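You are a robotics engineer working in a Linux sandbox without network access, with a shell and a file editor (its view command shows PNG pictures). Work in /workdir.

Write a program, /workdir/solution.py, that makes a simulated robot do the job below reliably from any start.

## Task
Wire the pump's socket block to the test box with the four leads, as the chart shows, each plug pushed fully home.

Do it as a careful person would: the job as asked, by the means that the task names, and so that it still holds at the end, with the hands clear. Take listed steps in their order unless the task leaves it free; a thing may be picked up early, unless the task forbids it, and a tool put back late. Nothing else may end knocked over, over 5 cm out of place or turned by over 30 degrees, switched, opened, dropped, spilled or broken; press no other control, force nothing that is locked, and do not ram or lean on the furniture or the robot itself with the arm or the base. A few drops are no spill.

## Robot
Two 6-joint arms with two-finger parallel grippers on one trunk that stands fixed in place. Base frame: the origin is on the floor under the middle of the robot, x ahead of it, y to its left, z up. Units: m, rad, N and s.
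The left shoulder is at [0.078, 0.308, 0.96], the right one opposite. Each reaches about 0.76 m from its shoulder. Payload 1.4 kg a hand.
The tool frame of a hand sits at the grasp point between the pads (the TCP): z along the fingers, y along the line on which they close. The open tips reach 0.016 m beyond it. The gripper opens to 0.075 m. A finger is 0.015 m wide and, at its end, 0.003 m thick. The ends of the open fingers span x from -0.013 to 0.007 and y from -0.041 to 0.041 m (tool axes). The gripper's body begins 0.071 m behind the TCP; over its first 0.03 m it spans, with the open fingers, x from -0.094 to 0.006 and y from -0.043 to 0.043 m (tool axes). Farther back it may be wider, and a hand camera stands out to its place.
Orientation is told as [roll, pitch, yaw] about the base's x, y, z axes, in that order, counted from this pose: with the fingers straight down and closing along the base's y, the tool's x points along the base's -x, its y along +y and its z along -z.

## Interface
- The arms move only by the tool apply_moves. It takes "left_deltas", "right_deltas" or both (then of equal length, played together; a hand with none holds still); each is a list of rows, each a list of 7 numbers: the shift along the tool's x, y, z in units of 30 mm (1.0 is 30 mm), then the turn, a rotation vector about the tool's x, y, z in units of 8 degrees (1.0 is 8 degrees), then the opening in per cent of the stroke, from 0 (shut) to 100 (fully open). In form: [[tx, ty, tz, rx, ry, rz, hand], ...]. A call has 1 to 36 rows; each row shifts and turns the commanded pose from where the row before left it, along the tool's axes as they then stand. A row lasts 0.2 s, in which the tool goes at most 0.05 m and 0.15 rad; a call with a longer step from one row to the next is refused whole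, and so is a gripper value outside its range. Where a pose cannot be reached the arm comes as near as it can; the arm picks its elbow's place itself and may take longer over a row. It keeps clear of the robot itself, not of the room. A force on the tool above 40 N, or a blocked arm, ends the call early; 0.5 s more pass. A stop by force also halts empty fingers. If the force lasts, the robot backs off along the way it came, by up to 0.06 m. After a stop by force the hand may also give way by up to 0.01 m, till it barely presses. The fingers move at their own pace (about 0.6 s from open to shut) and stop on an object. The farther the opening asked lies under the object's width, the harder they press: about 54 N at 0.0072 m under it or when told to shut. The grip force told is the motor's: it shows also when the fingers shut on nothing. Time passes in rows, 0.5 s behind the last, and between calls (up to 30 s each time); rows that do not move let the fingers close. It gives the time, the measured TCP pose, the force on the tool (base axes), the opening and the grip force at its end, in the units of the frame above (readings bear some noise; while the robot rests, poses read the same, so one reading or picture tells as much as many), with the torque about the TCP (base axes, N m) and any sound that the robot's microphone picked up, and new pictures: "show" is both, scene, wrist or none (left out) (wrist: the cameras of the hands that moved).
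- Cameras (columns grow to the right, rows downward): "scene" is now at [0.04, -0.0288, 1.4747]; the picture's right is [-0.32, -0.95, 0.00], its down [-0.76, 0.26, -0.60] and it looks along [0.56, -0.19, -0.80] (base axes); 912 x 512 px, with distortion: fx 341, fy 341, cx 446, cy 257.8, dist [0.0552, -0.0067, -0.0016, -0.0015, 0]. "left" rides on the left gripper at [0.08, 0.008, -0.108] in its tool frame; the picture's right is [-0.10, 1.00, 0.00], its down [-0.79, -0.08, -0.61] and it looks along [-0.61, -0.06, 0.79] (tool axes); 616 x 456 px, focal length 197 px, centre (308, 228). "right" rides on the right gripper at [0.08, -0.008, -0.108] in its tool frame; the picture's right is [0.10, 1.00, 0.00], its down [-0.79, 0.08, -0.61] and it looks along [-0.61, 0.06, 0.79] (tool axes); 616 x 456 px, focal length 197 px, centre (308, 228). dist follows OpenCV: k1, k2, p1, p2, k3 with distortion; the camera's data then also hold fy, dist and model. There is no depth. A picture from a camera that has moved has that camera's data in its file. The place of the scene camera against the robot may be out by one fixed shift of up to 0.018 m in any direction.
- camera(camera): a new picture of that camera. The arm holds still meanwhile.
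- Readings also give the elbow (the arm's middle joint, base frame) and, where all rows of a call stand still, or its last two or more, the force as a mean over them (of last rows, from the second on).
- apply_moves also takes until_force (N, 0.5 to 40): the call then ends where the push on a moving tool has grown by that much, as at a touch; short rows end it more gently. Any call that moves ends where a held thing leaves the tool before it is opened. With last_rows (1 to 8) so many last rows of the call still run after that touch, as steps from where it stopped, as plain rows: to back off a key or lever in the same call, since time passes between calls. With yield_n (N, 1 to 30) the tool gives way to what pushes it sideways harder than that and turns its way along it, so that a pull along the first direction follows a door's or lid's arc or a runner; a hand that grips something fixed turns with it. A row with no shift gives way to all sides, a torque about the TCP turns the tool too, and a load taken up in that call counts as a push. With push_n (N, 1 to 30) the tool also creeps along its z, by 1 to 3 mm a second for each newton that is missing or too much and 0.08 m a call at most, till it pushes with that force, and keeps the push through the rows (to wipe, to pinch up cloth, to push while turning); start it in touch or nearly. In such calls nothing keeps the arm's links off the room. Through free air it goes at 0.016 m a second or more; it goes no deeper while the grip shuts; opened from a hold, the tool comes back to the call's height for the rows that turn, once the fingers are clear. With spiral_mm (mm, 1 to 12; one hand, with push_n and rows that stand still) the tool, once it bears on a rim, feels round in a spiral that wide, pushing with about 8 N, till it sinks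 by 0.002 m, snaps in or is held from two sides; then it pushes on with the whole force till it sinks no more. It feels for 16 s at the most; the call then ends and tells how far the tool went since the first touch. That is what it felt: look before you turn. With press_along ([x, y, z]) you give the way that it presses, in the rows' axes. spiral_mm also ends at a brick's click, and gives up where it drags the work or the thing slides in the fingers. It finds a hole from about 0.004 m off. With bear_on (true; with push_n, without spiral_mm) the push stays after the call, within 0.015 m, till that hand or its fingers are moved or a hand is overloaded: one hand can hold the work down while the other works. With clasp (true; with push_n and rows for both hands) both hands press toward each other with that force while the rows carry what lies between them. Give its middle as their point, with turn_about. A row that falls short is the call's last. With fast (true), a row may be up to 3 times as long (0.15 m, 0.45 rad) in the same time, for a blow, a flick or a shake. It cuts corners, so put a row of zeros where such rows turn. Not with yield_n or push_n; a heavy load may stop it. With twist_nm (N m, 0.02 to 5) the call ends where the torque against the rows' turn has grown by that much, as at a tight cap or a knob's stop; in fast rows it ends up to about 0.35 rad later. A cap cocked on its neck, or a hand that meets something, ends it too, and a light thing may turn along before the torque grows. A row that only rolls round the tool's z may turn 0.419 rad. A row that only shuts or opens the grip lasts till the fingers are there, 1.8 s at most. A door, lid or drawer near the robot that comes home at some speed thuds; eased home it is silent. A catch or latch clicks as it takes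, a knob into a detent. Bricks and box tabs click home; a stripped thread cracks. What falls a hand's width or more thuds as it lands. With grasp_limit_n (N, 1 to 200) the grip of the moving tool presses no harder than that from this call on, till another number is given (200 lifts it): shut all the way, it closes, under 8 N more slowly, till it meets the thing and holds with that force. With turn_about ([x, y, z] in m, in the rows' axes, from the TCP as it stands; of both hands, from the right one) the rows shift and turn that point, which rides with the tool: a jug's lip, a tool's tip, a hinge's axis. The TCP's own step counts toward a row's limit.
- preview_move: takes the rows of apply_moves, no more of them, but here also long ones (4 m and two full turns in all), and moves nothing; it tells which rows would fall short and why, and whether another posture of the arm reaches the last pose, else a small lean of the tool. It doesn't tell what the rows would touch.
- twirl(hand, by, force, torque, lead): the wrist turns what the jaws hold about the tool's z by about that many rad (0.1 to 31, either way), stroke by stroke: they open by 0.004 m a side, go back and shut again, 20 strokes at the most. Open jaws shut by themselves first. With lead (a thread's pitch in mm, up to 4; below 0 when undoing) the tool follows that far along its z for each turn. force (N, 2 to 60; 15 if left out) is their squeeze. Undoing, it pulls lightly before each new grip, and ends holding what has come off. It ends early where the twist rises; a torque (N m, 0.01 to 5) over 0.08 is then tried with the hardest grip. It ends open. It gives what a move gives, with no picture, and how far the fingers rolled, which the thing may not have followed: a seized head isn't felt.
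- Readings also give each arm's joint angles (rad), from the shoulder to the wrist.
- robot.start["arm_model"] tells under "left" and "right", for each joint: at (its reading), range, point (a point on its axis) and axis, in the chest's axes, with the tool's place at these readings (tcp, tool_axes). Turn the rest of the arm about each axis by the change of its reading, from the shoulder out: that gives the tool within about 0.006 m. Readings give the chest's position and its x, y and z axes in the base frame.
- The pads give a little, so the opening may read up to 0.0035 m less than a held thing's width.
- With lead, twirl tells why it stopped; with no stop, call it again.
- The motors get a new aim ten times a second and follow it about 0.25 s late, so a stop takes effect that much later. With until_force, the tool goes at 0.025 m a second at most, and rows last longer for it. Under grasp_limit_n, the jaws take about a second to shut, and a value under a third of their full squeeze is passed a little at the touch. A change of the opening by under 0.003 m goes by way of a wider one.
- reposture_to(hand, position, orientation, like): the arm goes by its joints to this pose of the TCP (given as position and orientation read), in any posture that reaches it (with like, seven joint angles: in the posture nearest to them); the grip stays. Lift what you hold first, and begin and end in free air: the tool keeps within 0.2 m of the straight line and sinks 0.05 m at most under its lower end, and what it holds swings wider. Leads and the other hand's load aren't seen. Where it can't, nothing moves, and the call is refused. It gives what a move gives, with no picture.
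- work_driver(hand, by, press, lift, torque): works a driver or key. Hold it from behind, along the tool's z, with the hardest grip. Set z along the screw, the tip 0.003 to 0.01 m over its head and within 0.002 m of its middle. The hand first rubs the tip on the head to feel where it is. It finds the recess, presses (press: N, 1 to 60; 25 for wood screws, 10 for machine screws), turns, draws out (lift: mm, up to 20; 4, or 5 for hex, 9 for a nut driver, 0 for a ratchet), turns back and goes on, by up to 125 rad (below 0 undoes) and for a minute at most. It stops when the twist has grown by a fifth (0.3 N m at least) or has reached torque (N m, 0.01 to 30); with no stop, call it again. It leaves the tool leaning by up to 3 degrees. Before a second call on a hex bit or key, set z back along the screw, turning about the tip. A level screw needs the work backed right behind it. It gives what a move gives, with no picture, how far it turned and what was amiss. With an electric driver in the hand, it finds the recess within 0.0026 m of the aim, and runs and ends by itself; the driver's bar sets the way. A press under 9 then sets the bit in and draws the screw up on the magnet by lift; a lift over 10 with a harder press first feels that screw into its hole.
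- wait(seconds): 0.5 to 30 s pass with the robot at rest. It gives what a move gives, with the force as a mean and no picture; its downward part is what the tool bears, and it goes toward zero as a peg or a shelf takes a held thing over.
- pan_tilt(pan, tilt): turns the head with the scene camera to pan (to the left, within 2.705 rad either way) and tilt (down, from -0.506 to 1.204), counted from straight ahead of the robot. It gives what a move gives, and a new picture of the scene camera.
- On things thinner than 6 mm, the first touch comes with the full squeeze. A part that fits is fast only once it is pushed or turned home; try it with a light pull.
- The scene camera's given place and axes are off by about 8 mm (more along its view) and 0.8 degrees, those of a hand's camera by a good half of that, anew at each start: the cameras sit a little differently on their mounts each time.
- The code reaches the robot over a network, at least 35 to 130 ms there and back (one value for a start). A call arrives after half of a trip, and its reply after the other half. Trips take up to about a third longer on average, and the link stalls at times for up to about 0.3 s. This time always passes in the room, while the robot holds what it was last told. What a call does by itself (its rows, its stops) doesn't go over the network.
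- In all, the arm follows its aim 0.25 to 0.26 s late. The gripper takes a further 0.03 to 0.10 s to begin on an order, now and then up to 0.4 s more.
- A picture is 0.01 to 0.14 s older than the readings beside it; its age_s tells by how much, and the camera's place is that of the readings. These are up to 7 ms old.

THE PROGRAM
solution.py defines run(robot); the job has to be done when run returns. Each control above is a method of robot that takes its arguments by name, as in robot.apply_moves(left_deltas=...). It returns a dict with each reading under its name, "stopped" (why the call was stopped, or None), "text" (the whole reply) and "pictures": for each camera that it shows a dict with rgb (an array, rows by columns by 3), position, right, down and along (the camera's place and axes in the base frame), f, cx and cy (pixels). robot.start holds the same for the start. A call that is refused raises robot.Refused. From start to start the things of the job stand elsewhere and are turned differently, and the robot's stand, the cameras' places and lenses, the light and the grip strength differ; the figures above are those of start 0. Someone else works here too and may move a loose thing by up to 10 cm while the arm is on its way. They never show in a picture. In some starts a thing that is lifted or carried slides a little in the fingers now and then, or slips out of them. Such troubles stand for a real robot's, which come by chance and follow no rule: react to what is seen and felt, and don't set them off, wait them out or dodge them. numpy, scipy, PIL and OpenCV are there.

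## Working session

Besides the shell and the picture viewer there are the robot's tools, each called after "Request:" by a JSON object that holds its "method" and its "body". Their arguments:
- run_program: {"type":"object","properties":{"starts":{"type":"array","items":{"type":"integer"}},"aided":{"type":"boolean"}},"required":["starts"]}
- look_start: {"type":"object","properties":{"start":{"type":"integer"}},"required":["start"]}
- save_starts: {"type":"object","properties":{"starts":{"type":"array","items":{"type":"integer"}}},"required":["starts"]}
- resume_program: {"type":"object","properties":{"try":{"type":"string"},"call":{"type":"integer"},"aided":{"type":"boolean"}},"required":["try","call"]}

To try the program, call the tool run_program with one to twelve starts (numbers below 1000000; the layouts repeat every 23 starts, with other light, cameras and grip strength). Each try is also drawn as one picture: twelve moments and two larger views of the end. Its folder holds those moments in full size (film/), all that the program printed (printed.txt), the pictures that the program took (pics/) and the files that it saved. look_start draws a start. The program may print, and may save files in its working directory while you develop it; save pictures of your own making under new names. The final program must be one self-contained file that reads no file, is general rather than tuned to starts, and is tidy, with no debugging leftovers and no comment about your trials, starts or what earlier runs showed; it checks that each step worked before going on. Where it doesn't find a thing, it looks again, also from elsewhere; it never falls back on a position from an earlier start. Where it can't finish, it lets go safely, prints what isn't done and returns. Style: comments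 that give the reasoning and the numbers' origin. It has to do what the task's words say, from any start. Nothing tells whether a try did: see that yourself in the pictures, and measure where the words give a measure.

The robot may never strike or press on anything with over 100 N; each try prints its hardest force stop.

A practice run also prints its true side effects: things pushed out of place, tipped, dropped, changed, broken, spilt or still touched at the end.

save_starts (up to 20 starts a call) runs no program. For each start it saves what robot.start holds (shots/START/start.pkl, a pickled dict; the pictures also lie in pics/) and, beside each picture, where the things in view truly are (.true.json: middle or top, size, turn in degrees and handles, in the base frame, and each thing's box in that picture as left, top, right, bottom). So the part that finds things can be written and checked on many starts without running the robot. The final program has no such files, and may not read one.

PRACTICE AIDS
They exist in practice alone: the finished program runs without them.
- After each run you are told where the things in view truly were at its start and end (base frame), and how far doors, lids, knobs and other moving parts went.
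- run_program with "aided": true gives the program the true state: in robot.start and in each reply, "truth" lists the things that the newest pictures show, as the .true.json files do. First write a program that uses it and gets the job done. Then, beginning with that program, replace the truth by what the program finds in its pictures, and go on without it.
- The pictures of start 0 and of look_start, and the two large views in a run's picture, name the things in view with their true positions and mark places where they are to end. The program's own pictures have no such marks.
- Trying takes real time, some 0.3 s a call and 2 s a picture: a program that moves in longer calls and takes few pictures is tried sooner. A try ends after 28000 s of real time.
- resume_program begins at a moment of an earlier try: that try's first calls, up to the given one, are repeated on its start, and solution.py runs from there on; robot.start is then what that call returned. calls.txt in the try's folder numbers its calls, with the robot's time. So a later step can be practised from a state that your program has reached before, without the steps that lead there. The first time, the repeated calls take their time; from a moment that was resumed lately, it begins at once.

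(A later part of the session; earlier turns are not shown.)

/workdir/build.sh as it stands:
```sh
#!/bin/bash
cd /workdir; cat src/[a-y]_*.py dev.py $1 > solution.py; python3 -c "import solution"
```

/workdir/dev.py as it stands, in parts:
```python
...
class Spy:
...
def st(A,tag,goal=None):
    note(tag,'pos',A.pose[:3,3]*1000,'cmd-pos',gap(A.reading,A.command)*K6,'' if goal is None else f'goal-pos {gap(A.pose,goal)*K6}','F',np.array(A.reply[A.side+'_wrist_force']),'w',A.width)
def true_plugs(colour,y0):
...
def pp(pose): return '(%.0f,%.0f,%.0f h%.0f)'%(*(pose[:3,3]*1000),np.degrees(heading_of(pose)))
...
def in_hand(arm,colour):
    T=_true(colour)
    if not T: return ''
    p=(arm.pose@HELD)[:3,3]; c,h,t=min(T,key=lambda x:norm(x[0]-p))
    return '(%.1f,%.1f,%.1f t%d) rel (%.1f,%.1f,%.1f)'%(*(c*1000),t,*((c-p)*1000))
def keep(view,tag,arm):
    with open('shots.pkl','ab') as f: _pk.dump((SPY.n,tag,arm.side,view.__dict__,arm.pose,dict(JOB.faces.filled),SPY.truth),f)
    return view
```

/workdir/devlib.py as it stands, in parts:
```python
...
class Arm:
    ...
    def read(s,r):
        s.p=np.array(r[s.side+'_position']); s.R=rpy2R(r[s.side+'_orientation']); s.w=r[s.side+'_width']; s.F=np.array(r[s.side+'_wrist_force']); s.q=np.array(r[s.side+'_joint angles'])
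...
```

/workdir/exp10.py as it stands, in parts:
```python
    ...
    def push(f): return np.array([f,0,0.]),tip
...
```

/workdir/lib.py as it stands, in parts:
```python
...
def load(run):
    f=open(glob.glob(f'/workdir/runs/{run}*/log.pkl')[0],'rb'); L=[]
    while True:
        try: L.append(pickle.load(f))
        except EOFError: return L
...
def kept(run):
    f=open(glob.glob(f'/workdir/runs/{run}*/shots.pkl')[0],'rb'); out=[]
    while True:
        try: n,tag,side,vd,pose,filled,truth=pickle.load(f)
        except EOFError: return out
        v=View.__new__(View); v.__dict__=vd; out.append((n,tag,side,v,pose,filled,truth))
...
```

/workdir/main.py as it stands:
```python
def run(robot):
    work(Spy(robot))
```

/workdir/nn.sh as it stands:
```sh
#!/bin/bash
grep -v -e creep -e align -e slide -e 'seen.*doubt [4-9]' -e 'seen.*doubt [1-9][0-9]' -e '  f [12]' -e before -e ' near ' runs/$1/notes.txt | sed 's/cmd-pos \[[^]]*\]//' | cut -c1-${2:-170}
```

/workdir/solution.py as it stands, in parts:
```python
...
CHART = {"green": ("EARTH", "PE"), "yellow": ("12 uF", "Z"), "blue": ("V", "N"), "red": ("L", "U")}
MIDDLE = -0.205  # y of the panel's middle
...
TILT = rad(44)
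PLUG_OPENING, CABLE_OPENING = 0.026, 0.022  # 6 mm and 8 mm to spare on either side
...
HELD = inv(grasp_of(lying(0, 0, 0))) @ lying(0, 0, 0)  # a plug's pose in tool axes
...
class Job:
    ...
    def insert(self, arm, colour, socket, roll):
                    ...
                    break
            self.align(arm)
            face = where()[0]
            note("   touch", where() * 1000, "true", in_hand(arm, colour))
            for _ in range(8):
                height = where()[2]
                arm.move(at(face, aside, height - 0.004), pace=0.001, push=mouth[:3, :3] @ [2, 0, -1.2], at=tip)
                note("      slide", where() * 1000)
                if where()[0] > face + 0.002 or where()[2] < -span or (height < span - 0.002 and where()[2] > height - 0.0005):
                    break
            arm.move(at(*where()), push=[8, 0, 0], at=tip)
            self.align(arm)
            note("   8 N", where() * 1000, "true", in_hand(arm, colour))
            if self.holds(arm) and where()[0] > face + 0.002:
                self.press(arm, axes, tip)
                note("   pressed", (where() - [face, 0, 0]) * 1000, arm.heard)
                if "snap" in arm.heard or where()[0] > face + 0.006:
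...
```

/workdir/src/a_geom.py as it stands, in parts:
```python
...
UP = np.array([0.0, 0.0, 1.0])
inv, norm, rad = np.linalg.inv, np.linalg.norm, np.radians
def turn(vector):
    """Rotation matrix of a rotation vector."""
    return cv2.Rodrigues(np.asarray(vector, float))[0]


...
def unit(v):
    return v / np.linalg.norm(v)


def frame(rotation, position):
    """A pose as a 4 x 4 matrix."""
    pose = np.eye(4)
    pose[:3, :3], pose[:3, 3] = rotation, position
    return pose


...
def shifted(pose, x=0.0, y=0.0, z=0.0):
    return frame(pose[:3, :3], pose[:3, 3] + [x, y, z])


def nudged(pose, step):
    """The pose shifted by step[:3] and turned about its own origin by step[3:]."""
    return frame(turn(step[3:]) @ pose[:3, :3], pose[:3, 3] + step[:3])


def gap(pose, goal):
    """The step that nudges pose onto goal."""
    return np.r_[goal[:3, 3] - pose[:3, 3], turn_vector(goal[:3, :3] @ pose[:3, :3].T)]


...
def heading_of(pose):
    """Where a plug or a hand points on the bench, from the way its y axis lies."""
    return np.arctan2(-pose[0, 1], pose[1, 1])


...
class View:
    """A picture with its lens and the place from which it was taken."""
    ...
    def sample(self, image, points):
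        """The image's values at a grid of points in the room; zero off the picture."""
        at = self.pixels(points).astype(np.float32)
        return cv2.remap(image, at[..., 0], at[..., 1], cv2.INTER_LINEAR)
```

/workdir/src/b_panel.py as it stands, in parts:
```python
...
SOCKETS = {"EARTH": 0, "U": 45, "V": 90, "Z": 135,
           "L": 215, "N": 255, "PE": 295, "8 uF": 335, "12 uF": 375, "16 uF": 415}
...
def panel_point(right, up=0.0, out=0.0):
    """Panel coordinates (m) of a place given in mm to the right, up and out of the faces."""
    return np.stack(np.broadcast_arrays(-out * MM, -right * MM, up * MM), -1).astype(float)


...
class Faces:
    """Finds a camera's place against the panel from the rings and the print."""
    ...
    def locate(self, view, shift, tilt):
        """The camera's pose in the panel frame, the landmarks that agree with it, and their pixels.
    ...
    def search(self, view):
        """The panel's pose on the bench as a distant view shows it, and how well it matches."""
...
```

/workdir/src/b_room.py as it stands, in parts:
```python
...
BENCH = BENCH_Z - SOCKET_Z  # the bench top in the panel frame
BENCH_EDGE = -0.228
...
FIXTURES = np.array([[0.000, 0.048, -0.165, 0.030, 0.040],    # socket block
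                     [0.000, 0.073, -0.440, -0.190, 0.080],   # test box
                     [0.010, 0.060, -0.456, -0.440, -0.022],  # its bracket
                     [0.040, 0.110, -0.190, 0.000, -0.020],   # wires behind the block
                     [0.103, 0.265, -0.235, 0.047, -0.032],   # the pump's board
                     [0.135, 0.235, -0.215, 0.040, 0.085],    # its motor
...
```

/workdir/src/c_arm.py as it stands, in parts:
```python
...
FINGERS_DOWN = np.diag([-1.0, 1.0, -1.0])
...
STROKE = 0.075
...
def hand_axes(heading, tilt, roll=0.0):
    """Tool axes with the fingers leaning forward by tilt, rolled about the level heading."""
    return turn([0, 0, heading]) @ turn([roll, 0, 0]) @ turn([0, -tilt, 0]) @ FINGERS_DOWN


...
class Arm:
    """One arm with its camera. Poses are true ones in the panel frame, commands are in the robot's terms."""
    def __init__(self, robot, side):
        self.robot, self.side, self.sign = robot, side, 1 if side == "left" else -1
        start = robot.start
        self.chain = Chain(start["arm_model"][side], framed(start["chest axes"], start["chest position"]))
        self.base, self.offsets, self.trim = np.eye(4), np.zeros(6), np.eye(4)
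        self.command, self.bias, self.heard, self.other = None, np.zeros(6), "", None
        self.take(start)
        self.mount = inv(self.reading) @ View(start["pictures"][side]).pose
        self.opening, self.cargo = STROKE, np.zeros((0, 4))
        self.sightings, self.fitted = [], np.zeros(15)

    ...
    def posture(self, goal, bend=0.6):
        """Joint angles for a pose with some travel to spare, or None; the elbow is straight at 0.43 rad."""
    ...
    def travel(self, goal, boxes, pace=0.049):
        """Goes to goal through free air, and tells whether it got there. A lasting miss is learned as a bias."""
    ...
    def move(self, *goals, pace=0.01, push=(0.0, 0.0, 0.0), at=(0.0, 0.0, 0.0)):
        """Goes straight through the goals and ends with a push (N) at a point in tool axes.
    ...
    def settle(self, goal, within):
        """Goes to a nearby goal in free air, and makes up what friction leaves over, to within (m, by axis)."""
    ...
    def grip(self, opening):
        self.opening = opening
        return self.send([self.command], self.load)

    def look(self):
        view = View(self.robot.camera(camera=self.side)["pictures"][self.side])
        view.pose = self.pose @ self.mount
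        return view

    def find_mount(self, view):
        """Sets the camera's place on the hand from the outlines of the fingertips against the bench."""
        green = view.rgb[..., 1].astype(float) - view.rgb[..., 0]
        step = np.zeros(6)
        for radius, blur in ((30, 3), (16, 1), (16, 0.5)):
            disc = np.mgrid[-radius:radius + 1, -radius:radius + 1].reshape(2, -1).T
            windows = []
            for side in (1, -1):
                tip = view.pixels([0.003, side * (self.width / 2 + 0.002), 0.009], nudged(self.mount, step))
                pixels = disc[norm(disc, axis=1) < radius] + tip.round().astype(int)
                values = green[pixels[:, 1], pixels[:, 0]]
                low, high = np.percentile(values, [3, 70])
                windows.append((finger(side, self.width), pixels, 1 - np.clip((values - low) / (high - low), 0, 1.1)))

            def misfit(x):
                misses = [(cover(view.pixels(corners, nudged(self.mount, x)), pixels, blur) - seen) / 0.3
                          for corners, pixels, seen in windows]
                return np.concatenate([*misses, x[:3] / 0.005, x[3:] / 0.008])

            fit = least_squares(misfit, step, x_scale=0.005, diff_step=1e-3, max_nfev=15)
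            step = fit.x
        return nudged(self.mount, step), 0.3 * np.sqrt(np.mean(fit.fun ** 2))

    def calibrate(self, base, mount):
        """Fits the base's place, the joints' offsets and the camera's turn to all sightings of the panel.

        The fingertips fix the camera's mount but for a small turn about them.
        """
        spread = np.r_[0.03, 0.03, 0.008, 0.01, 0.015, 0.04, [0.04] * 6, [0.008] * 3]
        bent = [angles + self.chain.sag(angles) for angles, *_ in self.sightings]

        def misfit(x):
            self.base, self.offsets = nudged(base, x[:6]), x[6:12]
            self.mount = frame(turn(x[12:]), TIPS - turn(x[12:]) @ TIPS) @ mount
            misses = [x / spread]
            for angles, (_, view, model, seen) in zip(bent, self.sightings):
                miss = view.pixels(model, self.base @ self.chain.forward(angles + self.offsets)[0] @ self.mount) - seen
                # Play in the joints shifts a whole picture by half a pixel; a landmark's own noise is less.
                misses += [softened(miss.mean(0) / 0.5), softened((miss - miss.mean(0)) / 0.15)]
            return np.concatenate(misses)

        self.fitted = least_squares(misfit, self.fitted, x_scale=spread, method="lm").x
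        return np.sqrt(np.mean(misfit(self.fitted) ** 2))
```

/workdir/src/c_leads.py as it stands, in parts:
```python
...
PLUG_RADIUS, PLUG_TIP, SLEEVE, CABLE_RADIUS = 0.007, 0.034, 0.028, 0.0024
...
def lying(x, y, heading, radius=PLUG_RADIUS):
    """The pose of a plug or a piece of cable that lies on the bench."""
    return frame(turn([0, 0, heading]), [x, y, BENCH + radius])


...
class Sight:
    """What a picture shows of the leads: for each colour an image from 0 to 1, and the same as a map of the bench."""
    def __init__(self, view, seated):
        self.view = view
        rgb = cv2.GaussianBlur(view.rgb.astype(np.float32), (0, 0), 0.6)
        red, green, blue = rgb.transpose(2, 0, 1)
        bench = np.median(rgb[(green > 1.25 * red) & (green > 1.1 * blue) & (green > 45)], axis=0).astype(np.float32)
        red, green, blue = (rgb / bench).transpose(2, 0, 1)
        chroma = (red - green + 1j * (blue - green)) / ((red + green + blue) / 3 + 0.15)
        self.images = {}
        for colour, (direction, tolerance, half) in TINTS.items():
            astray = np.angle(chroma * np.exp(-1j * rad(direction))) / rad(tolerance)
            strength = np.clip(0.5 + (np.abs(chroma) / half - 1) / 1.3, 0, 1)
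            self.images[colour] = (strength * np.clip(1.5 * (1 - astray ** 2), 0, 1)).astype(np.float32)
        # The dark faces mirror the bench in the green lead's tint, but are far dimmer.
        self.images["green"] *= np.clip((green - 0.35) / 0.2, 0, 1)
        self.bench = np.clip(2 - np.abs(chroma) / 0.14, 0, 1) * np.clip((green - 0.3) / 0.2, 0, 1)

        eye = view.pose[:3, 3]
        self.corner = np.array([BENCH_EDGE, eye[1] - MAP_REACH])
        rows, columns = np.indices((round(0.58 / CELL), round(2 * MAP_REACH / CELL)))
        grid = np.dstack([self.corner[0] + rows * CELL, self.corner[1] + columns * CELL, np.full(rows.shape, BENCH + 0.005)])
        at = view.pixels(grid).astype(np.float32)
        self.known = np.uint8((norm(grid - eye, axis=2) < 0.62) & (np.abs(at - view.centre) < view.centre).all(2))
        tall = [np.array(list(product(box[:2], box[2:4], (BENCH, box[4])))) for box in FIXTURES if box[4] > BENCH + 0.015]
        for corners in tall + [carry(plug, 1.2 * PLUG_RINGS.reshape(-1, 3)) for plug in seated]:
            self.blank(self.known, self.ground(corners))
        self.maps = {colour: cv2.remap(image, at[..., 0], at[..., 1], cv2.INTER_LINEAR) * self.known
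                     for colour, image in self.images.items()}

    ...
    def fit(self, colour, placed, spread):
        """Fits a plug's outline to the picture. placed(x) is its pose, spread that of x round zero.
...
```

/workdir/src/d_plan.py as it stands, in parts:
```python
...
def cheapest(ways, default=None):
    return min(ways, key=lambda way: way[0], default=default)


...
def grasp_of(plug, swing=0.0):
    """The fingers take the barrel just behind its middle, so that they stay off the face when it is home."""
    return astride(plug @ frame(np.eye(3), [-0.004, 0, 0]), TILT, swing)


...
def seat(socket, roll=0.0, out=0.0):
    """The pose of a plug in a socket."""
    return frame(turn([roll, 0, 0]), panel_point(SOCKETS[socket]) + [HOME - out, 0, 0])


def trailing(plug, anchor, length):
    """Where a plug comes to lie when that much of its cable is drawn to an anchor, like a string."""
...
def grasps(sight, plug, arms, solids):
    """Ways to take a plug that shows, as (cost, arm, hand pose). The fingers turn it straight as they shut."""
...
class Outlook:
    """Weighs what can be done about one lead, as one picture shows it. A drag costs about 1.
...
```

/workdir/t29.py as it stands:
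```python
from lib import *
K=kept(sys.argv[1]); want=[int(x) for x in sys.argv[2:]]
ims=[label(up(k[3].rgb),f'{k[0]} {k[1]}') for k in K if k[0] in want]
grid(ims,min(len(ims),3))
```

```bash
cd /workdir; cat > src/e_job.py <<'E'


# ---------------------------------------------------------------- the job
# Hand poses of the left arm, mirrored for the right: x, y from the middle, z (m), heading, tilt, roll (deg).
MOUNT_VIEW = (-0.13, 0.18, 0.04, 0, 5, 0)
PANEL_VIEWS = [(-0.14, 0.10, 0.10, 0, 25, 0), (-0.11, 0.02, 0.05, 10, 20, -25), (-0.07, 0.01, 0.03, 0, 45, -20),
               (-0.07, 0.13, 0.03, 0, 45, 0), (-0.08, 0.20, 0.05, -5, 40, 20), (-0.05, 0.22, 0.17, -10, 20, 0),
               (-0.12, 0.27, 0.10, -25, 25, 0), (-0.05, 0.30, 0.05, -30, 44, 0)]
BENCH_VIEWS = [(-0.02, 0.38, 0.20, 0, 18, 0), (-0.10, 0.25, 0.14, 0, 8, 0), (-0.11, 0.04, 0.12, 0, 8, -10),
               (-0.10, 0.48, 0.16, 0, 8, 0), (0.02, 0.52, 0.18, 10, 22, 0), (0.06, 0.40, 0.13, -35, 20, 0)]
SOCKET_VIEW = (-0.07, 0.12, 0.07, 0, 15, 0)
HOVER = 0.06  # from this high the hand's camera has a good look at what the fingers are to take
FACE = 0.004  # x of the pin's tip when it touches a ring; home is 13.6 mm farther in
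CABLE_GRIP = 0.0012  # shut no farther, the pads hold the thin cable without squeezing it out below
CARGO = np.c_[carry(HELD, [[0, 0, 0], [0.015, 0, 0], [0.03, 0, 0]]), [PLUG_RADIUS] * 3]


def raised(hand, height):
    """The hand lifted within the plane between its fingers, so that they pass what lies there."""
    return shifted(hand, *(height * unit(UP - hand[2, 1] * hand[:3, 1])))


class Job:
    def __init__(self, robot):
        self.robot, self.faces = robot, Faces()
        self.arms = [Arm(robot, "left"), Arm(robot, "right")]
        self.arms[0].other, self.arms[1].other = self.arms[::-1]
        self.panel = self.active = None
        self.home = {}  # the sockets whose plug is known to be home, with the count of pops heard by then
        self.tried = []  # what has been tried, and where
        self.hints = {}  # where a lead's loose plug was left, to look there first

    # ---- getting about
    def spot(self, arm, x, y, z, heading, tilt, roll):
        return frame(hand_axes(arm.sign * rad(heading), rad(tilt), arm.sign * rad(roll)), [x, MIDDLE + arm.sign * y, z])

    def solids(self):
        """Boxes round the fixed things, the trunk, and the plugs that are in with their drooping cables."""
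        x, y = inv(self.panel)[:2, 3]
        boxes = [*FIXTURES, [-1, x + 0.17, y - 0.36, y + 0.36, 0.2]]
        for y in (seat(socket)[1, 3] for socket in self.faces.filled):
            boxes += [[-0.046, 0.0, y - 0.008, y + 0.008, 0.008], [-0.09, 0.0, y - 0.012, y + 0.012, -0.005]]
        return np.array(boxes)

    def obstacles(self):
        """What a free move stays clear of: also the leads on the bench."""
        return np.array([*self.solids(), [BENCH_EDGE, 0.5, -1, 1, BENCH + 0.015]])

    def park(self, arm):
        rest = arm.base @ frame(FINGERS_DOWN, [0.27, arm.sign * 0.5, 1.0])
        return any(arm.travel(rest, self.obstacles()) for _ in range(2))

    def go(self, arm, goal, opening=STROKE):
        """Takes an empty hand to a pose, with the other one out of its way."""
        if self.active not in (None, arm) and not self.park(self.active):
            note("PARK FAILED")
            return False
        self.active, arm.opening, arm.trim = arm, opening, np.eye(4)
        return arm.travel(goal, self.obstacles())

    def sight(self, view):
        return Sight(view, [seat(socket) for socket in self.faces.filled])

    def align(self, arm):
        """Takes a picture near the panel, and trims the arm's poses to agree with it."""
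        view = arm.look()
        pose, model, _ = self.faces.locate(view, 0.004, 0.01)
        note("      align", len(model), gap(view.pose, pose) * K6)
        if len(model) >= 5:
            arm.trim, view.pose = pose @ inv(view.pose) @ arm.trim, pose
        return view

    # ---- finding the panel and the arms' errors
    def find_panel(self):
        """Finds the panel with the head's camera, which looks about if the first picture doesn't show it."""
        panel, match = self.faces.search(View(self.robot.start["pictures"]["scene"]))
        for pan in (0.0, -0.3, 0.3):
            if match < 0.5:
                panel, match = self.faces.search(View(self.robot.pan_tilt(pan=pan, tilt=0.9)["pictures"]["scene"]))
        note("match %.2f" % match)
        if match >= 0.5:
            self.panel = panel
            for arm in self.arms:
                arm.base = inv(panel)
        return match >= 0.5

    def calibrate(self, arm):
        """Shows the panel to a hand's camera from many postures, and fits the arm's errors to that."""
        self.go(arm, self.spot(arm, *MOUNT_VIEW))
        arm.mount = arm.find_mount(arm.look())
        first = arm.base, arm.mount
        for _ in range(2):
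            for place in PANEL_VIEWS:
                if self.go(arm, self.spot(arm, *place)):
                    view = arm.look()
                    _, model, seen = self.faces.locate(view, 0.03, 0.06)
                    if len(model) >= 9:
                        arm.sightings.append((arm.angles, view, model, seen))
                        arm.calibrate(*first)
            note(arm.side, "n %d" % len(arm.sightings), arm.fitted * 1000)
            if len(arm.sightings) >= 6:
                self.panel = inv(arm.base)
                return True
        return False

    # ---- choosing
    def roll_for(self, arm, socket):
        """The least roll about the plug with which an arm reaches a socket with its elbow bent enough to push.

        Beside a plug that is in, there is room for 35 degrees.
        """
        beside = any(0 < arm.sign * (SOCKETS[socket] - SOCKETS[other]) < 90 for other in self.faces.filled)
        for roll in -arm.sign * rad([0, 10, 20, 30, 35] + ([] if beside else [45, 55, 65])):
            if arm.posture(seat(socket, roll) @ inv(HELD), 0.95) is not None:
                return roll
        return None

    def regret(self, kind, pose):
        """What has been tried at a place costs more each time."""
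        return sum(1.5 for tried, place in self.tried
                   if tried == kind and norm(place[:2, 3] - pose[:2, 3]) < 0.015 and abs(place[:3, 0] @ pose[:3, 0]) > 0.85)

    def choose(self, colour, socket):
        """Looks for a lead from one place after another, till there is something promising to do."""
        hint = self.hints.pop(colour, [0.1, MIDDLE + (0.38 if colour in ("green", "blue") else -0.38)])
        views = [(arm, self.spot(arm, *place)) for place in BENCH_VIEWS for arm in self.arms]
        # The other arm's views come last, as changing arms takes time.
        views.sort(key=lambda item: norm(item[1][:2, 3] - hint) + 0.3 * (item[0].sign * (hint[1] - MIDDLE) < 0))
        options = []
        for count, (arm, pose) in enumerate(views):
            if self.go(arm, pose):
                note("view", arm.side, pp(pose))
                options += Outlook(self, self.sight(arm.look()), colour, socket).options()
                note("   truth", tp(colour))
            if any(option[0] < 1.0 + 0.7 * count for option in options):
                break
        return cheapest(options)

    # ---- handling
    def pinch(self, arm, hand, opening):
        """Sets the fingertips down on the bench and shuts them. Sideways they would wedge there, so they aim first."""
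        if not arm.settle(shifted(hand, z=0.016), [0.003, 0.002, 0.004]):
            return False
        st(arm, "   near", shifted(hand, z=0.016))
        arm.move(shifted(arm.pose, z=hand[2, 3] - 0.004 - arm.pose[2, 3]), pace=0.004)
        st(arm, "   down", hand)
        return arm.grip(opening)

    def let_go(self, arm, opening):
        arm.grip(opening)
        arm.cargo = np.zeros((0, 4))
        arm.move(raised(arm.pose, 0.045))

    def drag(self, arm, colour, piece, hand, goal):
        """Pinches a cable and drags it, low over the bench, with its plugs trailing."""
        self.tried.append(("pinch", piece))
        self.hints[colour] = piece[:2, 3]
        if not self.go(arm, shifted(hand, z=HOVER), CABLE_OPENING):
            return
        sight, across = self.sight(arm.look()), np.linspace(-0.009, 0.009, 19)
        strip = carry(piece, np.dstack([*np.meshgrid(np.linspace(-0.005, 0.005, 5), across), np.zeros((19, 5))]))
        profile = sight.view.sample(sight.images[colour], strip).mean(1)
        note("   profile", profile * 10)
        if profile.max() < 0.3:
            return
        shut = self.pinch(arm, shifted(hand, *piece[:3, 1] * (profile @ across / profile.sum())), CABLE_GRIP)
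        st(arm, "   pinched")
        if shut and arm.width < 0.005:
            arm.move(shifted(arm.pose, z=0.01), shifted(goal, z=0.012), shifted(goal, z=0.004))
            self.hints[colour] = goal[:2, 3] + [0.08, 0]
        st(arm, "   dragged")
        self.let_go(arm, CABLE_OPENING)

    def fit_plug(self, arm, colour, socket, plug, hand):
        """Takes a plug and pushes it home, or else puts it back."""
        self.tried.append(("take", plug))
        self.hints[colour] = plug[:2, 3]
        if not self.pick(arm, colour, plug, hand):
            return
        place, roll = arm.pose, self.roll_for(arm, socket)
        stage = frame(hand_axes(0, TILT, roll), [STAGE, seat(socket)[1, 3], 0.05])
        if arm.move(shifted(place, z=0.05)) and self.carry(arm, stage) and self.insert(arm, colour, socket, roll):
            self.faces.filled[socket] = colour
            self.let_go(arm, PLUG_OPENING)
        elif self.holds(arm):
            self.put_back(arm, place)
        else:
            note("   LOST")
            self.hints[colour] = arm.pose[:2, 3]
            self.let_go(arm, PLUG_OPENING)

    def pick(self, arm, colour, plug, hand):
        if not self.go(arm, shifted(hand, z=HOVER), PLUG_OPENING):
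            return False
        # The plug may have been moved meanwhile, and from here the arm's own errors cancel.
        sight, first = self.sight(arm.look()), np.r_[plug[:2, 3], heading_of(plug)]
        step, agreement = sight.fit(colour, lambda x: lying(*(first + x)), np.array([0.005, 0.005, 0.2]))
        note("   hover", pp(lying(*(first + step))), "%.2f" % agreement, "truth", tp(colour))
        if agreement < 0.55:
            self.tried.append(("look", plug))
            return False
        plug = lying(*(first + step))
        way = cheapest(grasps(sight, plug, [arm], self.solids()))
        if way is None:
            return False
        shut = self.pinch(arm, way[2], 0.0)
        st(arm, "   shut")
        if not (shut and self.holds(arm)):
            self.let_go(arm, PLUG_OPENING)
            return False
        arm.cargo = CARGO
        arm.ahead = np.clip(carry(inv(arm.pose @ HELD), plug[:3, 3])[0], -0.008, 0.008)
        return True

    def holds(self, arm):
        """Whether there is a barrel between the fingers, and no more: the pads give, so 14 mm reads as 12."""
        return 0.0095 < arm.width < 0.0138

    def carry(self, arm, goal):
        """Brings a plug to goal round the corner of the boxes, so that its cable doesn't fall over them."""
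        ways, beside = [goal], max(arm.pose, goal, key=lambda pose: abs(pose[1, 3] - MIDDLE))
        if beside[0, 3] > -0.06 and abs(beside[1, 3] - MIDDLE) > 0.25:
            ways.insert(0, frame(hand_axes(0, TILT), [STAGE, np.clip(beside[1, 3], MIDDLE - 0.3, MIDDLE + 0.3), 0.05]))
        done = all(self.holds(arm) and arm.travel(way, self.obstacles(), 0.025) for way in ways)
        st(arm, "   carried %s" % done)
        return done and self.holds(arm)

    def put_back(self, arm, place):
        """Lays a plug down where it was taken or, if there is no way back, in front of where it is."""
        note("   PUT BACK")
        if arm.pose[0, 3] > STAGE + 0.01 and abs(arm.pose[1, 3] - MIDDLE) < 0.245:
            arm.move(shifted(arm.pose, x=-0.03), shifted(arm.pose, x=STAGE - arm.pose[0, 3], z=0.05 - arm.pose[2, 3]))
        arm.trim = np.eye(4)
        if not self.carry(arm, shifted(place, z=0.05)):
            place = frame(hand_axes(heading_of(arm.pose), TILT), [*arm.pose[:2, 3], place[2, 3]])
        if self.holds(arm) and arm.move(shifted(place, z=0.02)):
            arm.move(shifted(place, z=0.002), pace=0.004)
        self.let_go(arm, PLUG_OPENING)

    def insert(self, arm, colour, socket, roll):
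        """Finds the hole by feel and pushes the plug home.

        The pin's place in the hand is least sure up and down. So it is set on the ring above the
        hole, and slides down under a light push till it drops in. Sideways the hole takes it from
        2.5 mm off; later tries search wider.
        """
        mouth = frame(turn([roll, 0, 0]), panel_point(SOCKETS[socket]) + [FACE, 0, 0])
        axes, tip, face = hand_axes(0, TILT, roll), carry(HELD, [PLUG_TIP + arm.ahead, 0, 0]), 0.0

        def at(*point):
            return frame(axes, carry(mouth, point) - axes @ tip)

        def where():
            return carry(inv(mouth) @ arm.pose, tip)

        def held(x):
            return HELD @ frame(turn([0, x[2], 0]), [arm.ahead + x[0], 0, x[1]])

        arm.move(at(-0.035, 0, 0.01))
        for aside, span in ((0, 0.0045), (0, 0.008), (0.0025, 0.007), (-0.0025, 0.007)):
            # The plug may have slid or tipped in the fingers, so each try begins with a look at it.
            if not (self.holds(arm) and arm.move(at(face - 0.022, 0, 0.005))):
                return False
            sight = self.sight(self.align(arm))
            slip, agreement = sight.fit(colour, lambda x: arm.pose @ held(x), np.array([0.001, 0.002, 0.1]))
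            note("   in hand", slip * [1000, 1000, 57.3], "%.2f" % agreement, "ahead %.1f" % (arm.ahead * 1000), "true", in_hand(arm, colour))
            trust = np.clip((agreement - 0.5) / 0.35, 0, 1)
            if not -rad(10) < trust * slip[2] < rad(14):
                return False
            span += min((1 - trust) * abs(slip[1] - PLUG_TIP * slip[2]), 0.003)
            axes = hand_axes(0, TILT + np.clip(trust * slip[2] - rad(3), 0, rad(7)), roll)
            tip = carry(held(trust * slip * [0, 1, 1]), [PLUG_TIP, 0, 0])

            arm.settle(at(face - 0.006, aside, span), [0.004, 0.0012, 0.0025])
            note("      before", where() * 1000)
            arm.move(at(face + 0.002, aside, span), pace=0.003)
            for _ in range(8):  # creep on till 2 N no longer move the pin
                face = where()[0]
                arm.move(at(face + 0.001, aside, span), push=[2, 0, 0], at=tip)
                note("      creep", where() * 1000)
                if where()[0] < face + 0.001 or not self.holds(arm):
                    break
            self.align(arm)
            face = where()[0]
            note("   touch", where() * 1000, "true", in_hand(arm, colour))
            for _ in range(8 if self.holds(arm) else 0):  # slide down till it drops in, catches, or has passed the hole
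                height = where()[2]
                arm.move(at(face, aside, height - 0.004), pace=0.001, push=mouth[:3, :3] @ [2, 0, -1.2], at=tip)
                note("      slide", where() * 1000)
                if where()[0] > face + 0.002 or where()[2] < -span or span - 0.002 > height > where()[2] > height - 0.0005:
                    break
            if self.holds(arm):
                arm.move(at(*where()), push=[8, 0, 0], at=tip)
                self.align(arm)
            note("   8 N", where() * 1000, "true", in_hand(arm, colour))
            if self.holds(arm) and where()[0] > face + 0.002:
                snapped = self.press(arm, socket, axes, tip)
                note("   pressed", (where() - [face, 0, 0]) * 1000, snapped)
                if snapped or where()[0] > face + 0.006:
                    return True
        return False

    def press(self, arm, socket, axes, tip):
        """Pushes till the plug is heard to snap home, which takes 14 to 18 N, and eases off."""
        snaps = arm.heard.count("snap")
        for force in (17, 20, 22, 24):
            if self.holds(arm) and arm.heard.count("snap") == snaps:
                arm.move(frame(axes, arm.pose[:3, 3] + [0.001, 0, 0]), push=[force, 0, 0], at=tip)
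                st(arm, "   f %d" % force)
        arm.move(frame(axes, arm.pose[:3, 3]))
        self.align(arm)
        if arm.heard.count("snap") > snaps:
            self.home[socket] = self.pops()
        return arm.heard.count("snap") > snaps

    # ---- checking
    def pops(self):
        """How often a plug has been heard to come out of its catch."""
        return sum(arm.heard.count("pop") for arm in self.arms)

    def standing_out(self, sight, socket):
        """How well a plug shows in a socket, and how far from home; that is good to some 5 mm."""
        out, agreement = sight.fit(self.faces.filled[socket], lambda x: seat(socket, out=x[0]), np.array([0.005]))
        note("   seated", socket, out * 1000, "%.2f" % agreement, "truth", tp(self.faces.filled[socket]))
        return agreement, out[0]

    def press_again(self, socket, out):
        """Takes a plug that is in its socket afresh and presses it. If it looks home and doesn't give, it is home."""
        note("== again", socket, out)
        for arm in sorted(self.arms, key=lambda arm: -arm.sign * (seat(socket)[1, 3] - MIDDLE)):
            roll = self.roll_for(arm, socket)
            if roll is not None:
                hand = seat(socket, roll, max(out - 0.002, 0)) @ inv(HELD)
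                if self.go(arm, raised(hand, 0.045), PLUG_OPENING):
                    self.align(arm)
                    if arm.settle(raised(hand, 0.02), [0.002, 0.0015, 0.004]) and arm.move(hand, pace=0.004) and arm.grip(0.0):
                        before, held = arm.pose[0, 3], self.holds(arm)
                        self.press(arm, socket, hand[:3, :3], carry(HELD, [PLUG_TIP, 0, 0]))
                        st(arm, "   again %.1f" % (1000 * (arm.pose[0, 3] - before)))
                        if held and out < 0.006 and arm.pose[0, 3] < before + 0.002:
                            self.home[socket] = self.pops()
                    self.let_go(arm, PLUG_OPENING)
                return

    def inspect(self):
        """Looks at the plugs from both sides. One that is gone is forgotten; one that may not be home is pressed again."""
        sights = [self.sight(self.align(arm)) for arm in self.arms[::-1] if self.go(arm, self.spot(arm, *SOCKET_VIEW))]
        for socket in list(self.faces.filled) if sights else []:
            outs = [out for agreement, out in (self.standing_out(sight, socket) for sight in sights) if agreement > 0.5]
            sure = self.home.get(socket) == self.pops()
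            if not outs and not sure:
                del self.faces.filled[socket]
            elif outs and (not sure or min(outs) > 0.007):
                self.home.pop(socket, None)
                self.press_again(socket, np.mean(outs))

    def undone(self):
        return [(colour, socket) for colour in CHART for socket in CHART[colour] if self.home.get(socket) != self.pops()]

    def wire(self, colour, socket):
        """Works on a lead till a plug of it is in that socket, or nothing more comes to mind."""
        for _ in range(10):
            if socket in self.faces.filled:
                return True
            note("==", colour, socket)
            option = self.choose(colour, socket)
            if option is None:
                break
            _, action, arguments = option
            note("  do", action.__name__, "%.2f" % option[0], arguments[0].side, [pp(x) for x in arguments if isinstance(x, np.ndarray)])
            action(*arguments)
        return socket in self.faces.filled

    def work(self):
        if not self.find_panel():
            print("The socket panel was not found.")
            return
        for arm in self.arms:
            self.park(arm)
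        if not all(self.calibrate(arm) for arm in self.arms[::-1]):
            print("The hand cameras did not get a good enough look at the panel.")
            return
        for _ in range(3):
            for colour, sockets in CHART.items():
                all(self.wire(colour, socket) for socket in sockets)
            self.inspect()
            if not self.undone():
                break

    def withdraw(self):
        """Lays down whatever is still held, and takes the hands clear."""
        for arm in sorted(self.arms, key=lambda arm: arm is not self.active) if self.panel is not None else []:
            if len(arm.cargo):
                self.put_back(arm, grasp_of(lying(STAGE, arm.pose[1, 3], 0)))
            elif arm.width < CABLE_OPENING / 2:
                self.let_go(arm, PLUG_OPENING)
            self.park(arm)


def run(robot):
    job = Job(robot)
    try:
        job.work()
    except robot.Refused as refusal:
        print("The robot refused a move:", refusal)
    job.withdraw()
    for colour, socket in job.undone():
        print(f"Not done: the {colour} lead is not known to be home in {socket}.")
    if not job.undone():
        print("All four leads are wired as the chart shows, and their plugs are home.")
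E
python3 - <<'E'
def sub(path,a,b,cnt=1):
    s=open(path).read(); assert s.count(a)>=1,(path,a); open(path,'w').write(s.replace(a,b,cnt))
p='/workdir/src/c_arm.py'
sub(p,'return nudged(self.mount, step), 0.3 * np.sqrt(np.mean(fit.fun ** 2))','return nudged(self.mount, step)')
sub(p,'''            fit = least_squares(misfit, step, x_scale=0.005, diff_step=1e-3, max_nfev=15)
            step = fit.x
''','''            step = least_squares(misfit, step, x_scale=0.005, diff_step=1e-3, max_nfev=15).x
''')
sub(p,'        return np.sqrt(np.mean(misfit(self.fitted) ** 2))\n','        misfit(self.fitted)\n')
sub(p,'self.opening, self.cargo = STROKE, np.zeros((0, 4))','self.opening, self.cargo, self.ahead = STROKE, np.zeros((0, 4)), 0.0')
p='/workdir/dev.py'
sub(p,"'w',A.width)","'w',A.width,'sq',A.squeeze)")
s=open(p).read()
s=s[:s.index('def keep(')]+'''import sys as _sys, time as _time
def keep(view,tag,arm):
    with open('shots.pkl','ab') as f: _pk.dump((SPY.n,tag,arm.side,view.__dict__,arm.pose,dict(JOB.faces.filled),SPY.truth),f)
    return view
_sight=Job.sight
def _keep_sight(self,view):
    f=_sys._getframe(1); keep(view,f.f_code.co_name+' '+str(f.f_locals.get('colour','')),self.active); return _sight(self,view)
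Job.sight=_keep_sight
_init=Job.__init__
def _job_init(self,robot): _init(self,robot); globals()['JOB']=self
Job.__init__=_job_init
_run=run
'''
open(p,'w').write(s)
open('/workdir/main.py','w').write('''def run(robot):
    _run(Spy(robot)); note('END',SPY.n,' | '.join(tp(c) for c in CHART))
''')
E
./build.sh main.py; cat > t34.py <<'E'
# offline: planner on kept survey pictures
from lib import *
exec(open('dev.py').read()); Job.sight=_sight
def note(*a): print(*a)
def tp(c): return ''
run=sys.argv[1]; want=[int(x) for x in sys.argv[2:]]
L=load(run)
class R: start=L[0][2]
J=Job(R)
y0={'020_start1':.089,'020_start3':.139,'020_start6':.139,'020_start16':.041,'019':.133}.get(run,.13)
J.panel=frame(np.eye(3),[.491,y0,.785])
for a in J.arms: a.base=inv(J.panel)
for n,tag,side,v,pose,filled,truth in kept(run):
    if tag.split()[0] in('survey','choose') and (not want or n in want):
        c=tag.split()[1]; J.faces.filled=filled; so=[s for s in CHART[c] if s not in filled][0]
        print('==',n,c,so,side,pp(pose),'truth',[(np.round((np.array(t['centre'])-[.491,y0,.785])*1000).tolist(),t['yaw']+90) for t in truth if t['name']==c+' plug'])
        t0=time.time(); O=list(Outlook(J,J.sight(v),c,so).options())
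        for o in O: print('    opt %.2f'%o[0],o[1].__name__,o[2][0].side,[pp(x) for x in o[2] if isinstance(x,np.ndarray)])
        print('    %.1fs'%(time.time()-t0))
E
python3 t34.py 020_start1 61 105 108 131 186 297 627; python3 t34.py 020_start3 63 186 366
```

```text
== 61 green EARTH left (-18,177,202 h0) truth [([136.0, 111.0, -38.0], 16.0), ([150.0, 59.0, -38.0], 16.0)]
== 63 green EARTH left (-19,177,201 h0) truth [([218.0, 107.0, -38.0], -18.0), ([201.0, 56.0, -38.0], -18.0)]Traceback (most recent call last):
  File "/workdir/t34.py", line 17, in <module>
    t0=time.time(); O=list(Outlook(J,J.sight(v),c,so).options())
                           ~~~~~~~^^^^^^^^^^^^^^^^^^^
  File "/workdir/src/d_plan.py", line 88, in __init__
    self.ends = sorted(self.find_ends(), key=lambda end: end.doubt)[:2 - len(self.seated)]
                       ~~~~~~~~~~~~~~^^
  File "/workdir/src/d_plan.py", line 100, in find_ends
    note("   seen", self.colour, pp(plug), "%.2f" % agreement, len(line), "doubt %.1f" % doubt)
    ^^^^
NameError: name 'note' is not defined. Did you mean: 'None'?
Traceback (most recent call last):
  File "/workdir/t34.py", line 17, in <module>
    t0=time.time(); O=list(Outlook(J,J.sight(v),c,so).options())
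                           ~~~~~~~^^^^^^^^^^^^^^^^^^^
  File "/workdir/src/d_plan.py", line 88, in __init__
    self.ends = sorted(self.find_ends(), key=lambda end: end.doubt)[:2 - len(self.seated)]
                       ~~~~~~~~~~~~~~^^
  File "/workdir/src/d_plan.py", line 100, in find_ends
    note("   seen", self.colour, pp(plug), "%.2f" % agreement, len(line), "doubt %.1f" % doubt)
    ^^^^
NameError: name 'note' is not defined. Did you mean: 'None'?
```

```bash
cd /workdir
sed -i 's|^exec(open(.dev.py.).read()); Job.sight=_sight|import lib; exec(open("dev.py").read(),lib.__dict__); from lib import *; Job.sight=lib._sight|; s|^def note(\*a): print(\*a)|lib.note=print|; s|^def tp(c): return ..|lib.tp=lambda c:""|' t34.py; python3 t34.py 020_start1 61 105 108 131 186 297 627; python3 t34.py 020_start3 63 186 366
```

```text
== 61 green EARTH left (-18,177,202 h0) truth [([136.0, 111.0, -38.0], 16.0), ([150.0, 59.0, -38.0], 16.0)]
   seen green (123,113,-38 h16) 0.80 38 doubt 0.0
   seen green (137,61,-38 h15) 0.77 38 doubt 0.0
   orders [3.9 4.1] [0.5 inf] []
   drag 1.0 (-73,89,-25 h-72) (-150,167,-25 h-72) -> (45,126,-38 h-15)
    opt 0.00 fit_plug left ['(123,113,-38 h16)', '(114,112,-26 h6)']
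    opt -2.82 drag left ['(-73,91,-43 h108)', '(-73,89,-25 h-72)', '(-150,167,-25 h-72)']
    4.1s
== 105 green PE left (-20,172,201 h-0) truth [([-8.0, -4.0, 0.0], 0.0), ([151.0, 56.0, -39.0], 14.0)]
   seen green (136,59,-38 h11) 0.80 38 doubt 0.0
   seen green (-30,88,-38 h70) 0.37 9 doubt 7.6
   seen green (-58,77,-38 h151) 0.34 20 doubt 8.2
   orders [3.3] [inf] []
   drag 1.3 (-47,68,-25 h-23) (-89,170,-25 h-23) -> (73,80,-38 h-25)
    opt -2.06 drag left ['(-49,69,-43 h-23)', '(-47,68,-25 h-23)', '(-89,170,-25 h-23)']
    1.1s
== 108 green PE left (18,320,180 h10) truth [([-8.0, -4.0, 0.0], 0.0), ([151.0, 56.0, -39.0], 14.0)]
   seen green (135,61,-38 h11) 0.82 13 doubt 0.0
   seen green (51,57,-38 h-8) 0.40 4 doubt 6.8
   orders [3.3] [inf] []
   drag 1.8 (-15,61,-25 h-30) (-121,167,-25 h-30) -> (15,107,-38 h-28)
    opt -1.50 drag left ['(-12,60,-43 h-5)', '(-15,61,-25 h-30)', '(-121,167,-25 h-30)']
    1.4s
== 131 yellow 12 uF right (-19,-584,199 h0) truth [([230.0, -502.0, -38.0], -38.0), ([197.0, -544.0, -38.0], -38.0)]
   seen yellow (226,-495,-38 h-35) 0.85 38 doubt 0.0
   seen yellow (191,-536,-38 h-36) 0.84 38 doubt 0.0
   orders [5.3 4.3] [inf 0.7] []
   drag 1.1 (57,-539,-25 h16) (-81,-596,-25 h16) -> (58,-554,-38 h16)
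    opt 0.00 fit_plug right ['(191,-536,-38 h-36)', '(182,-532,-26 h-16)']
    opt -3.26 drag right ['(55,-539,-43 h16)', '(57,-539,-25 h16)', '(-81,-596,-25 h16)']
    4.2s
== 186 yellow Z right (-20,-586,202 h-0) truth [([246.0, -471.0, -39.0], 183.0), ([-8.0, -379.0, 0.0], 0.0)]
   seen yellow (242,-467,-38 h3) 0.82 38 doubt 0.0
   seen yellow (-63,-361,-38 h49) 0.38 38 doubt 7.1
   seen yellow (-90,-411,-38 h-105) 0.37 5 doubt 7.6
   orders [3.7] [inf] []
   drag 2.9 (171,-464,-25 h16) (-51,-556,-25 h48) -> (16,-532,-38 h18)
    opt -0.87 drag right ['(174,-463,-43 h-9)', '(171,-464,-25 h16)', '(-51,-556,-25 h48)']
    1.3s
== 297 blue V left (-16,169,199 h-1) truth [([276.0, 211.0, -38.0], -17.0), ([260.0, 160.0, -38.0], -17.0)]
   seen blue (263,212,-38 h-17) 0.83 38 doubt 0.0
   seen blue (248,161,-38 h-16) 0.82 38 doubt 0.0
   orders [7.2 4.1] [inf inf] []
   drag 0.9 (48,234,-25 h-81) (-17,261,-25 h-81) -> (178,181,-38 h-16)
    opt -3.24 drag left ['(47,237,-43 h-81)', '(48,234,-25 h-81)', '(-17,261,-25 h-81)']
    4.8s
== 627 red L right (-23,-583,199 h-0) truth [([45.0, -641.0, -38.0], 17.0), ([61.0, -692.0, -38.0], 17.0)]
   seen red (38,-639,-38 h17) 0.89 11 doubt 0.0
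   seen red (54,-691,-38 h17) 0.87 12 doubt 0.0
   seen red (245,-242,-38 h-6) 0.52 2 doubt 4.1
   seen red (219,-229,-38 h166) 0.38 3 doubt 7.3
   orders [0.3 0.4] [0.  0.1] []
    opt 0.00 fit_plug right ['(38,-639,-38 h17)', '(28,-642,-26 h17)']
    opt 0.06 fit_plug right ['(54,-691,-38 h17)', '(44,-694,-26 h17)']
    1.1s
== 63 green EARTH left (-19,177,201 h0) truth [([218.0, 107.0, -38.0], -18.0), ([201.0, 56.0, -38.0], -18.0)]
   seen green (201,112,-38 h-17) 0.74 38 doubt 0.0
   seen green (184,60,-38 h-19) 0.72 38 doubt 0.0
   seen green (160,126,-38 h160) 0.39 4 doubt 6.9
   seen green (-1,123,-38 h121) 0.34 21 doubt 8.3
   orders [3.6 4. ] [0.1 inf] []
   drag 1.0 (-2,123,-25 h-64) (-104,165,-25 h-64) -> (80,92,-38 h-16)
    opt 0.00 fit_plug left ['(201,112,-38 h-17)', '(191,115,-26 h-17)']
    opt -2.61 drag left ['(-3,125,-43 h-64)', '(-2,123,-25 h-64)', '(-104,165,-25 h-64)']
    5.4s
== 186 yellow 12 uF right (-18,-585,200 h-0) truth [([168.0, -497.0, -38.0], -17.0), ([152.0, -547.0, -38.0], -16.0)]
   seen yellow (160,-491,-38 h-16) 0.85 38 doubt 0.0
   seen yellow (142,-542,-38 h-18) 0.84 38 doubt 0.0
   orders [1.2 2.2] [0.5 0.7] []
    opt 0.00 fit_plug right ['(160,-491,-38 h-16)', '(150,-490,-26 h4)']
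    opt 1.01 fit_plug right ['(142,-542,-38 h-18)', '(132,-541,-26 h2)']
    1.0s
== 366 red L right (-20,-581,203 h0) truth [([270.0, -562.0, -38.0], 3.0), ([272.0, -616.0, -38.0], 3.0)]
   seen red (265,-608,-38 h3) 0.84 38 doubt 0.0
   seen red (262,-554,-38 h4) 0.84 38 doubt 0.0
   seen red (240,-238,-38 h-5) 0.48 1 doubt 5.6
   orders [7.  6.9] [inf inf] []
   drag 1.0 (51,-602,-25 h-83) (-139,-602,-25 h-83) -> (75,-562,-38 h2)
    opt -5.88 drag right ['(50,-599,-43 h97)', '(51,-602,-25 h-83)', '(-139,-602,-25 h-83)']
    7.5s
```

```bash
cd /workdir; python3 - <<'E'
def sub(path,a,b,cnt=1):
    s=open(path).read(); assert s.count(a)>=1,(path,a); open(path,'w').write(s.replace(a,b,cnt))
sub('src/e_job.py','span - 0.002 > height > where()[2] > height - 0.0005:','(height < span - 0.002 and where()[2] > height - 0.0005):')
sub('src/c_leads.py','if box[4] > BENCH + 0.015]','if box[4] > BENCH + 0.012]')
sub('src/b_room.py','[0.103, 0.265, -0.235, 0.047, -0.032]','[0.103, 0.265, -0.250, 0.047, -0.032]')
E
./build.sh main.py; python3 -m pyflakes solution.py 2>&1 | head; python3 t34.py 020_start3 366
```

```text
python3.13: No module named pyflakes
== 366 red L right (-20,-581,203 h0) truth [([270.0, -562.0, -38.0], 3.0), ([272.0, -616.0, -38.0], 3.0)]
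   seen red (265,-608,-38 h3) 0.84 38 doubt 0.0
   seen red (262,-554,-38 h4) 0.84 38 doubt 0.0
   orders [7.  6.9] [inf inf] []
   drag 1.0 (51,-602,-25 h-83) (-139,-602,-25 h-83) -> (75,-562,-38 h2)
    opt -5.88 drag right ['(50,-599,-43 h97)', '(51,-602,-25 h-83)', '(-139,-602,-25 h-83)']
    8.7s
```

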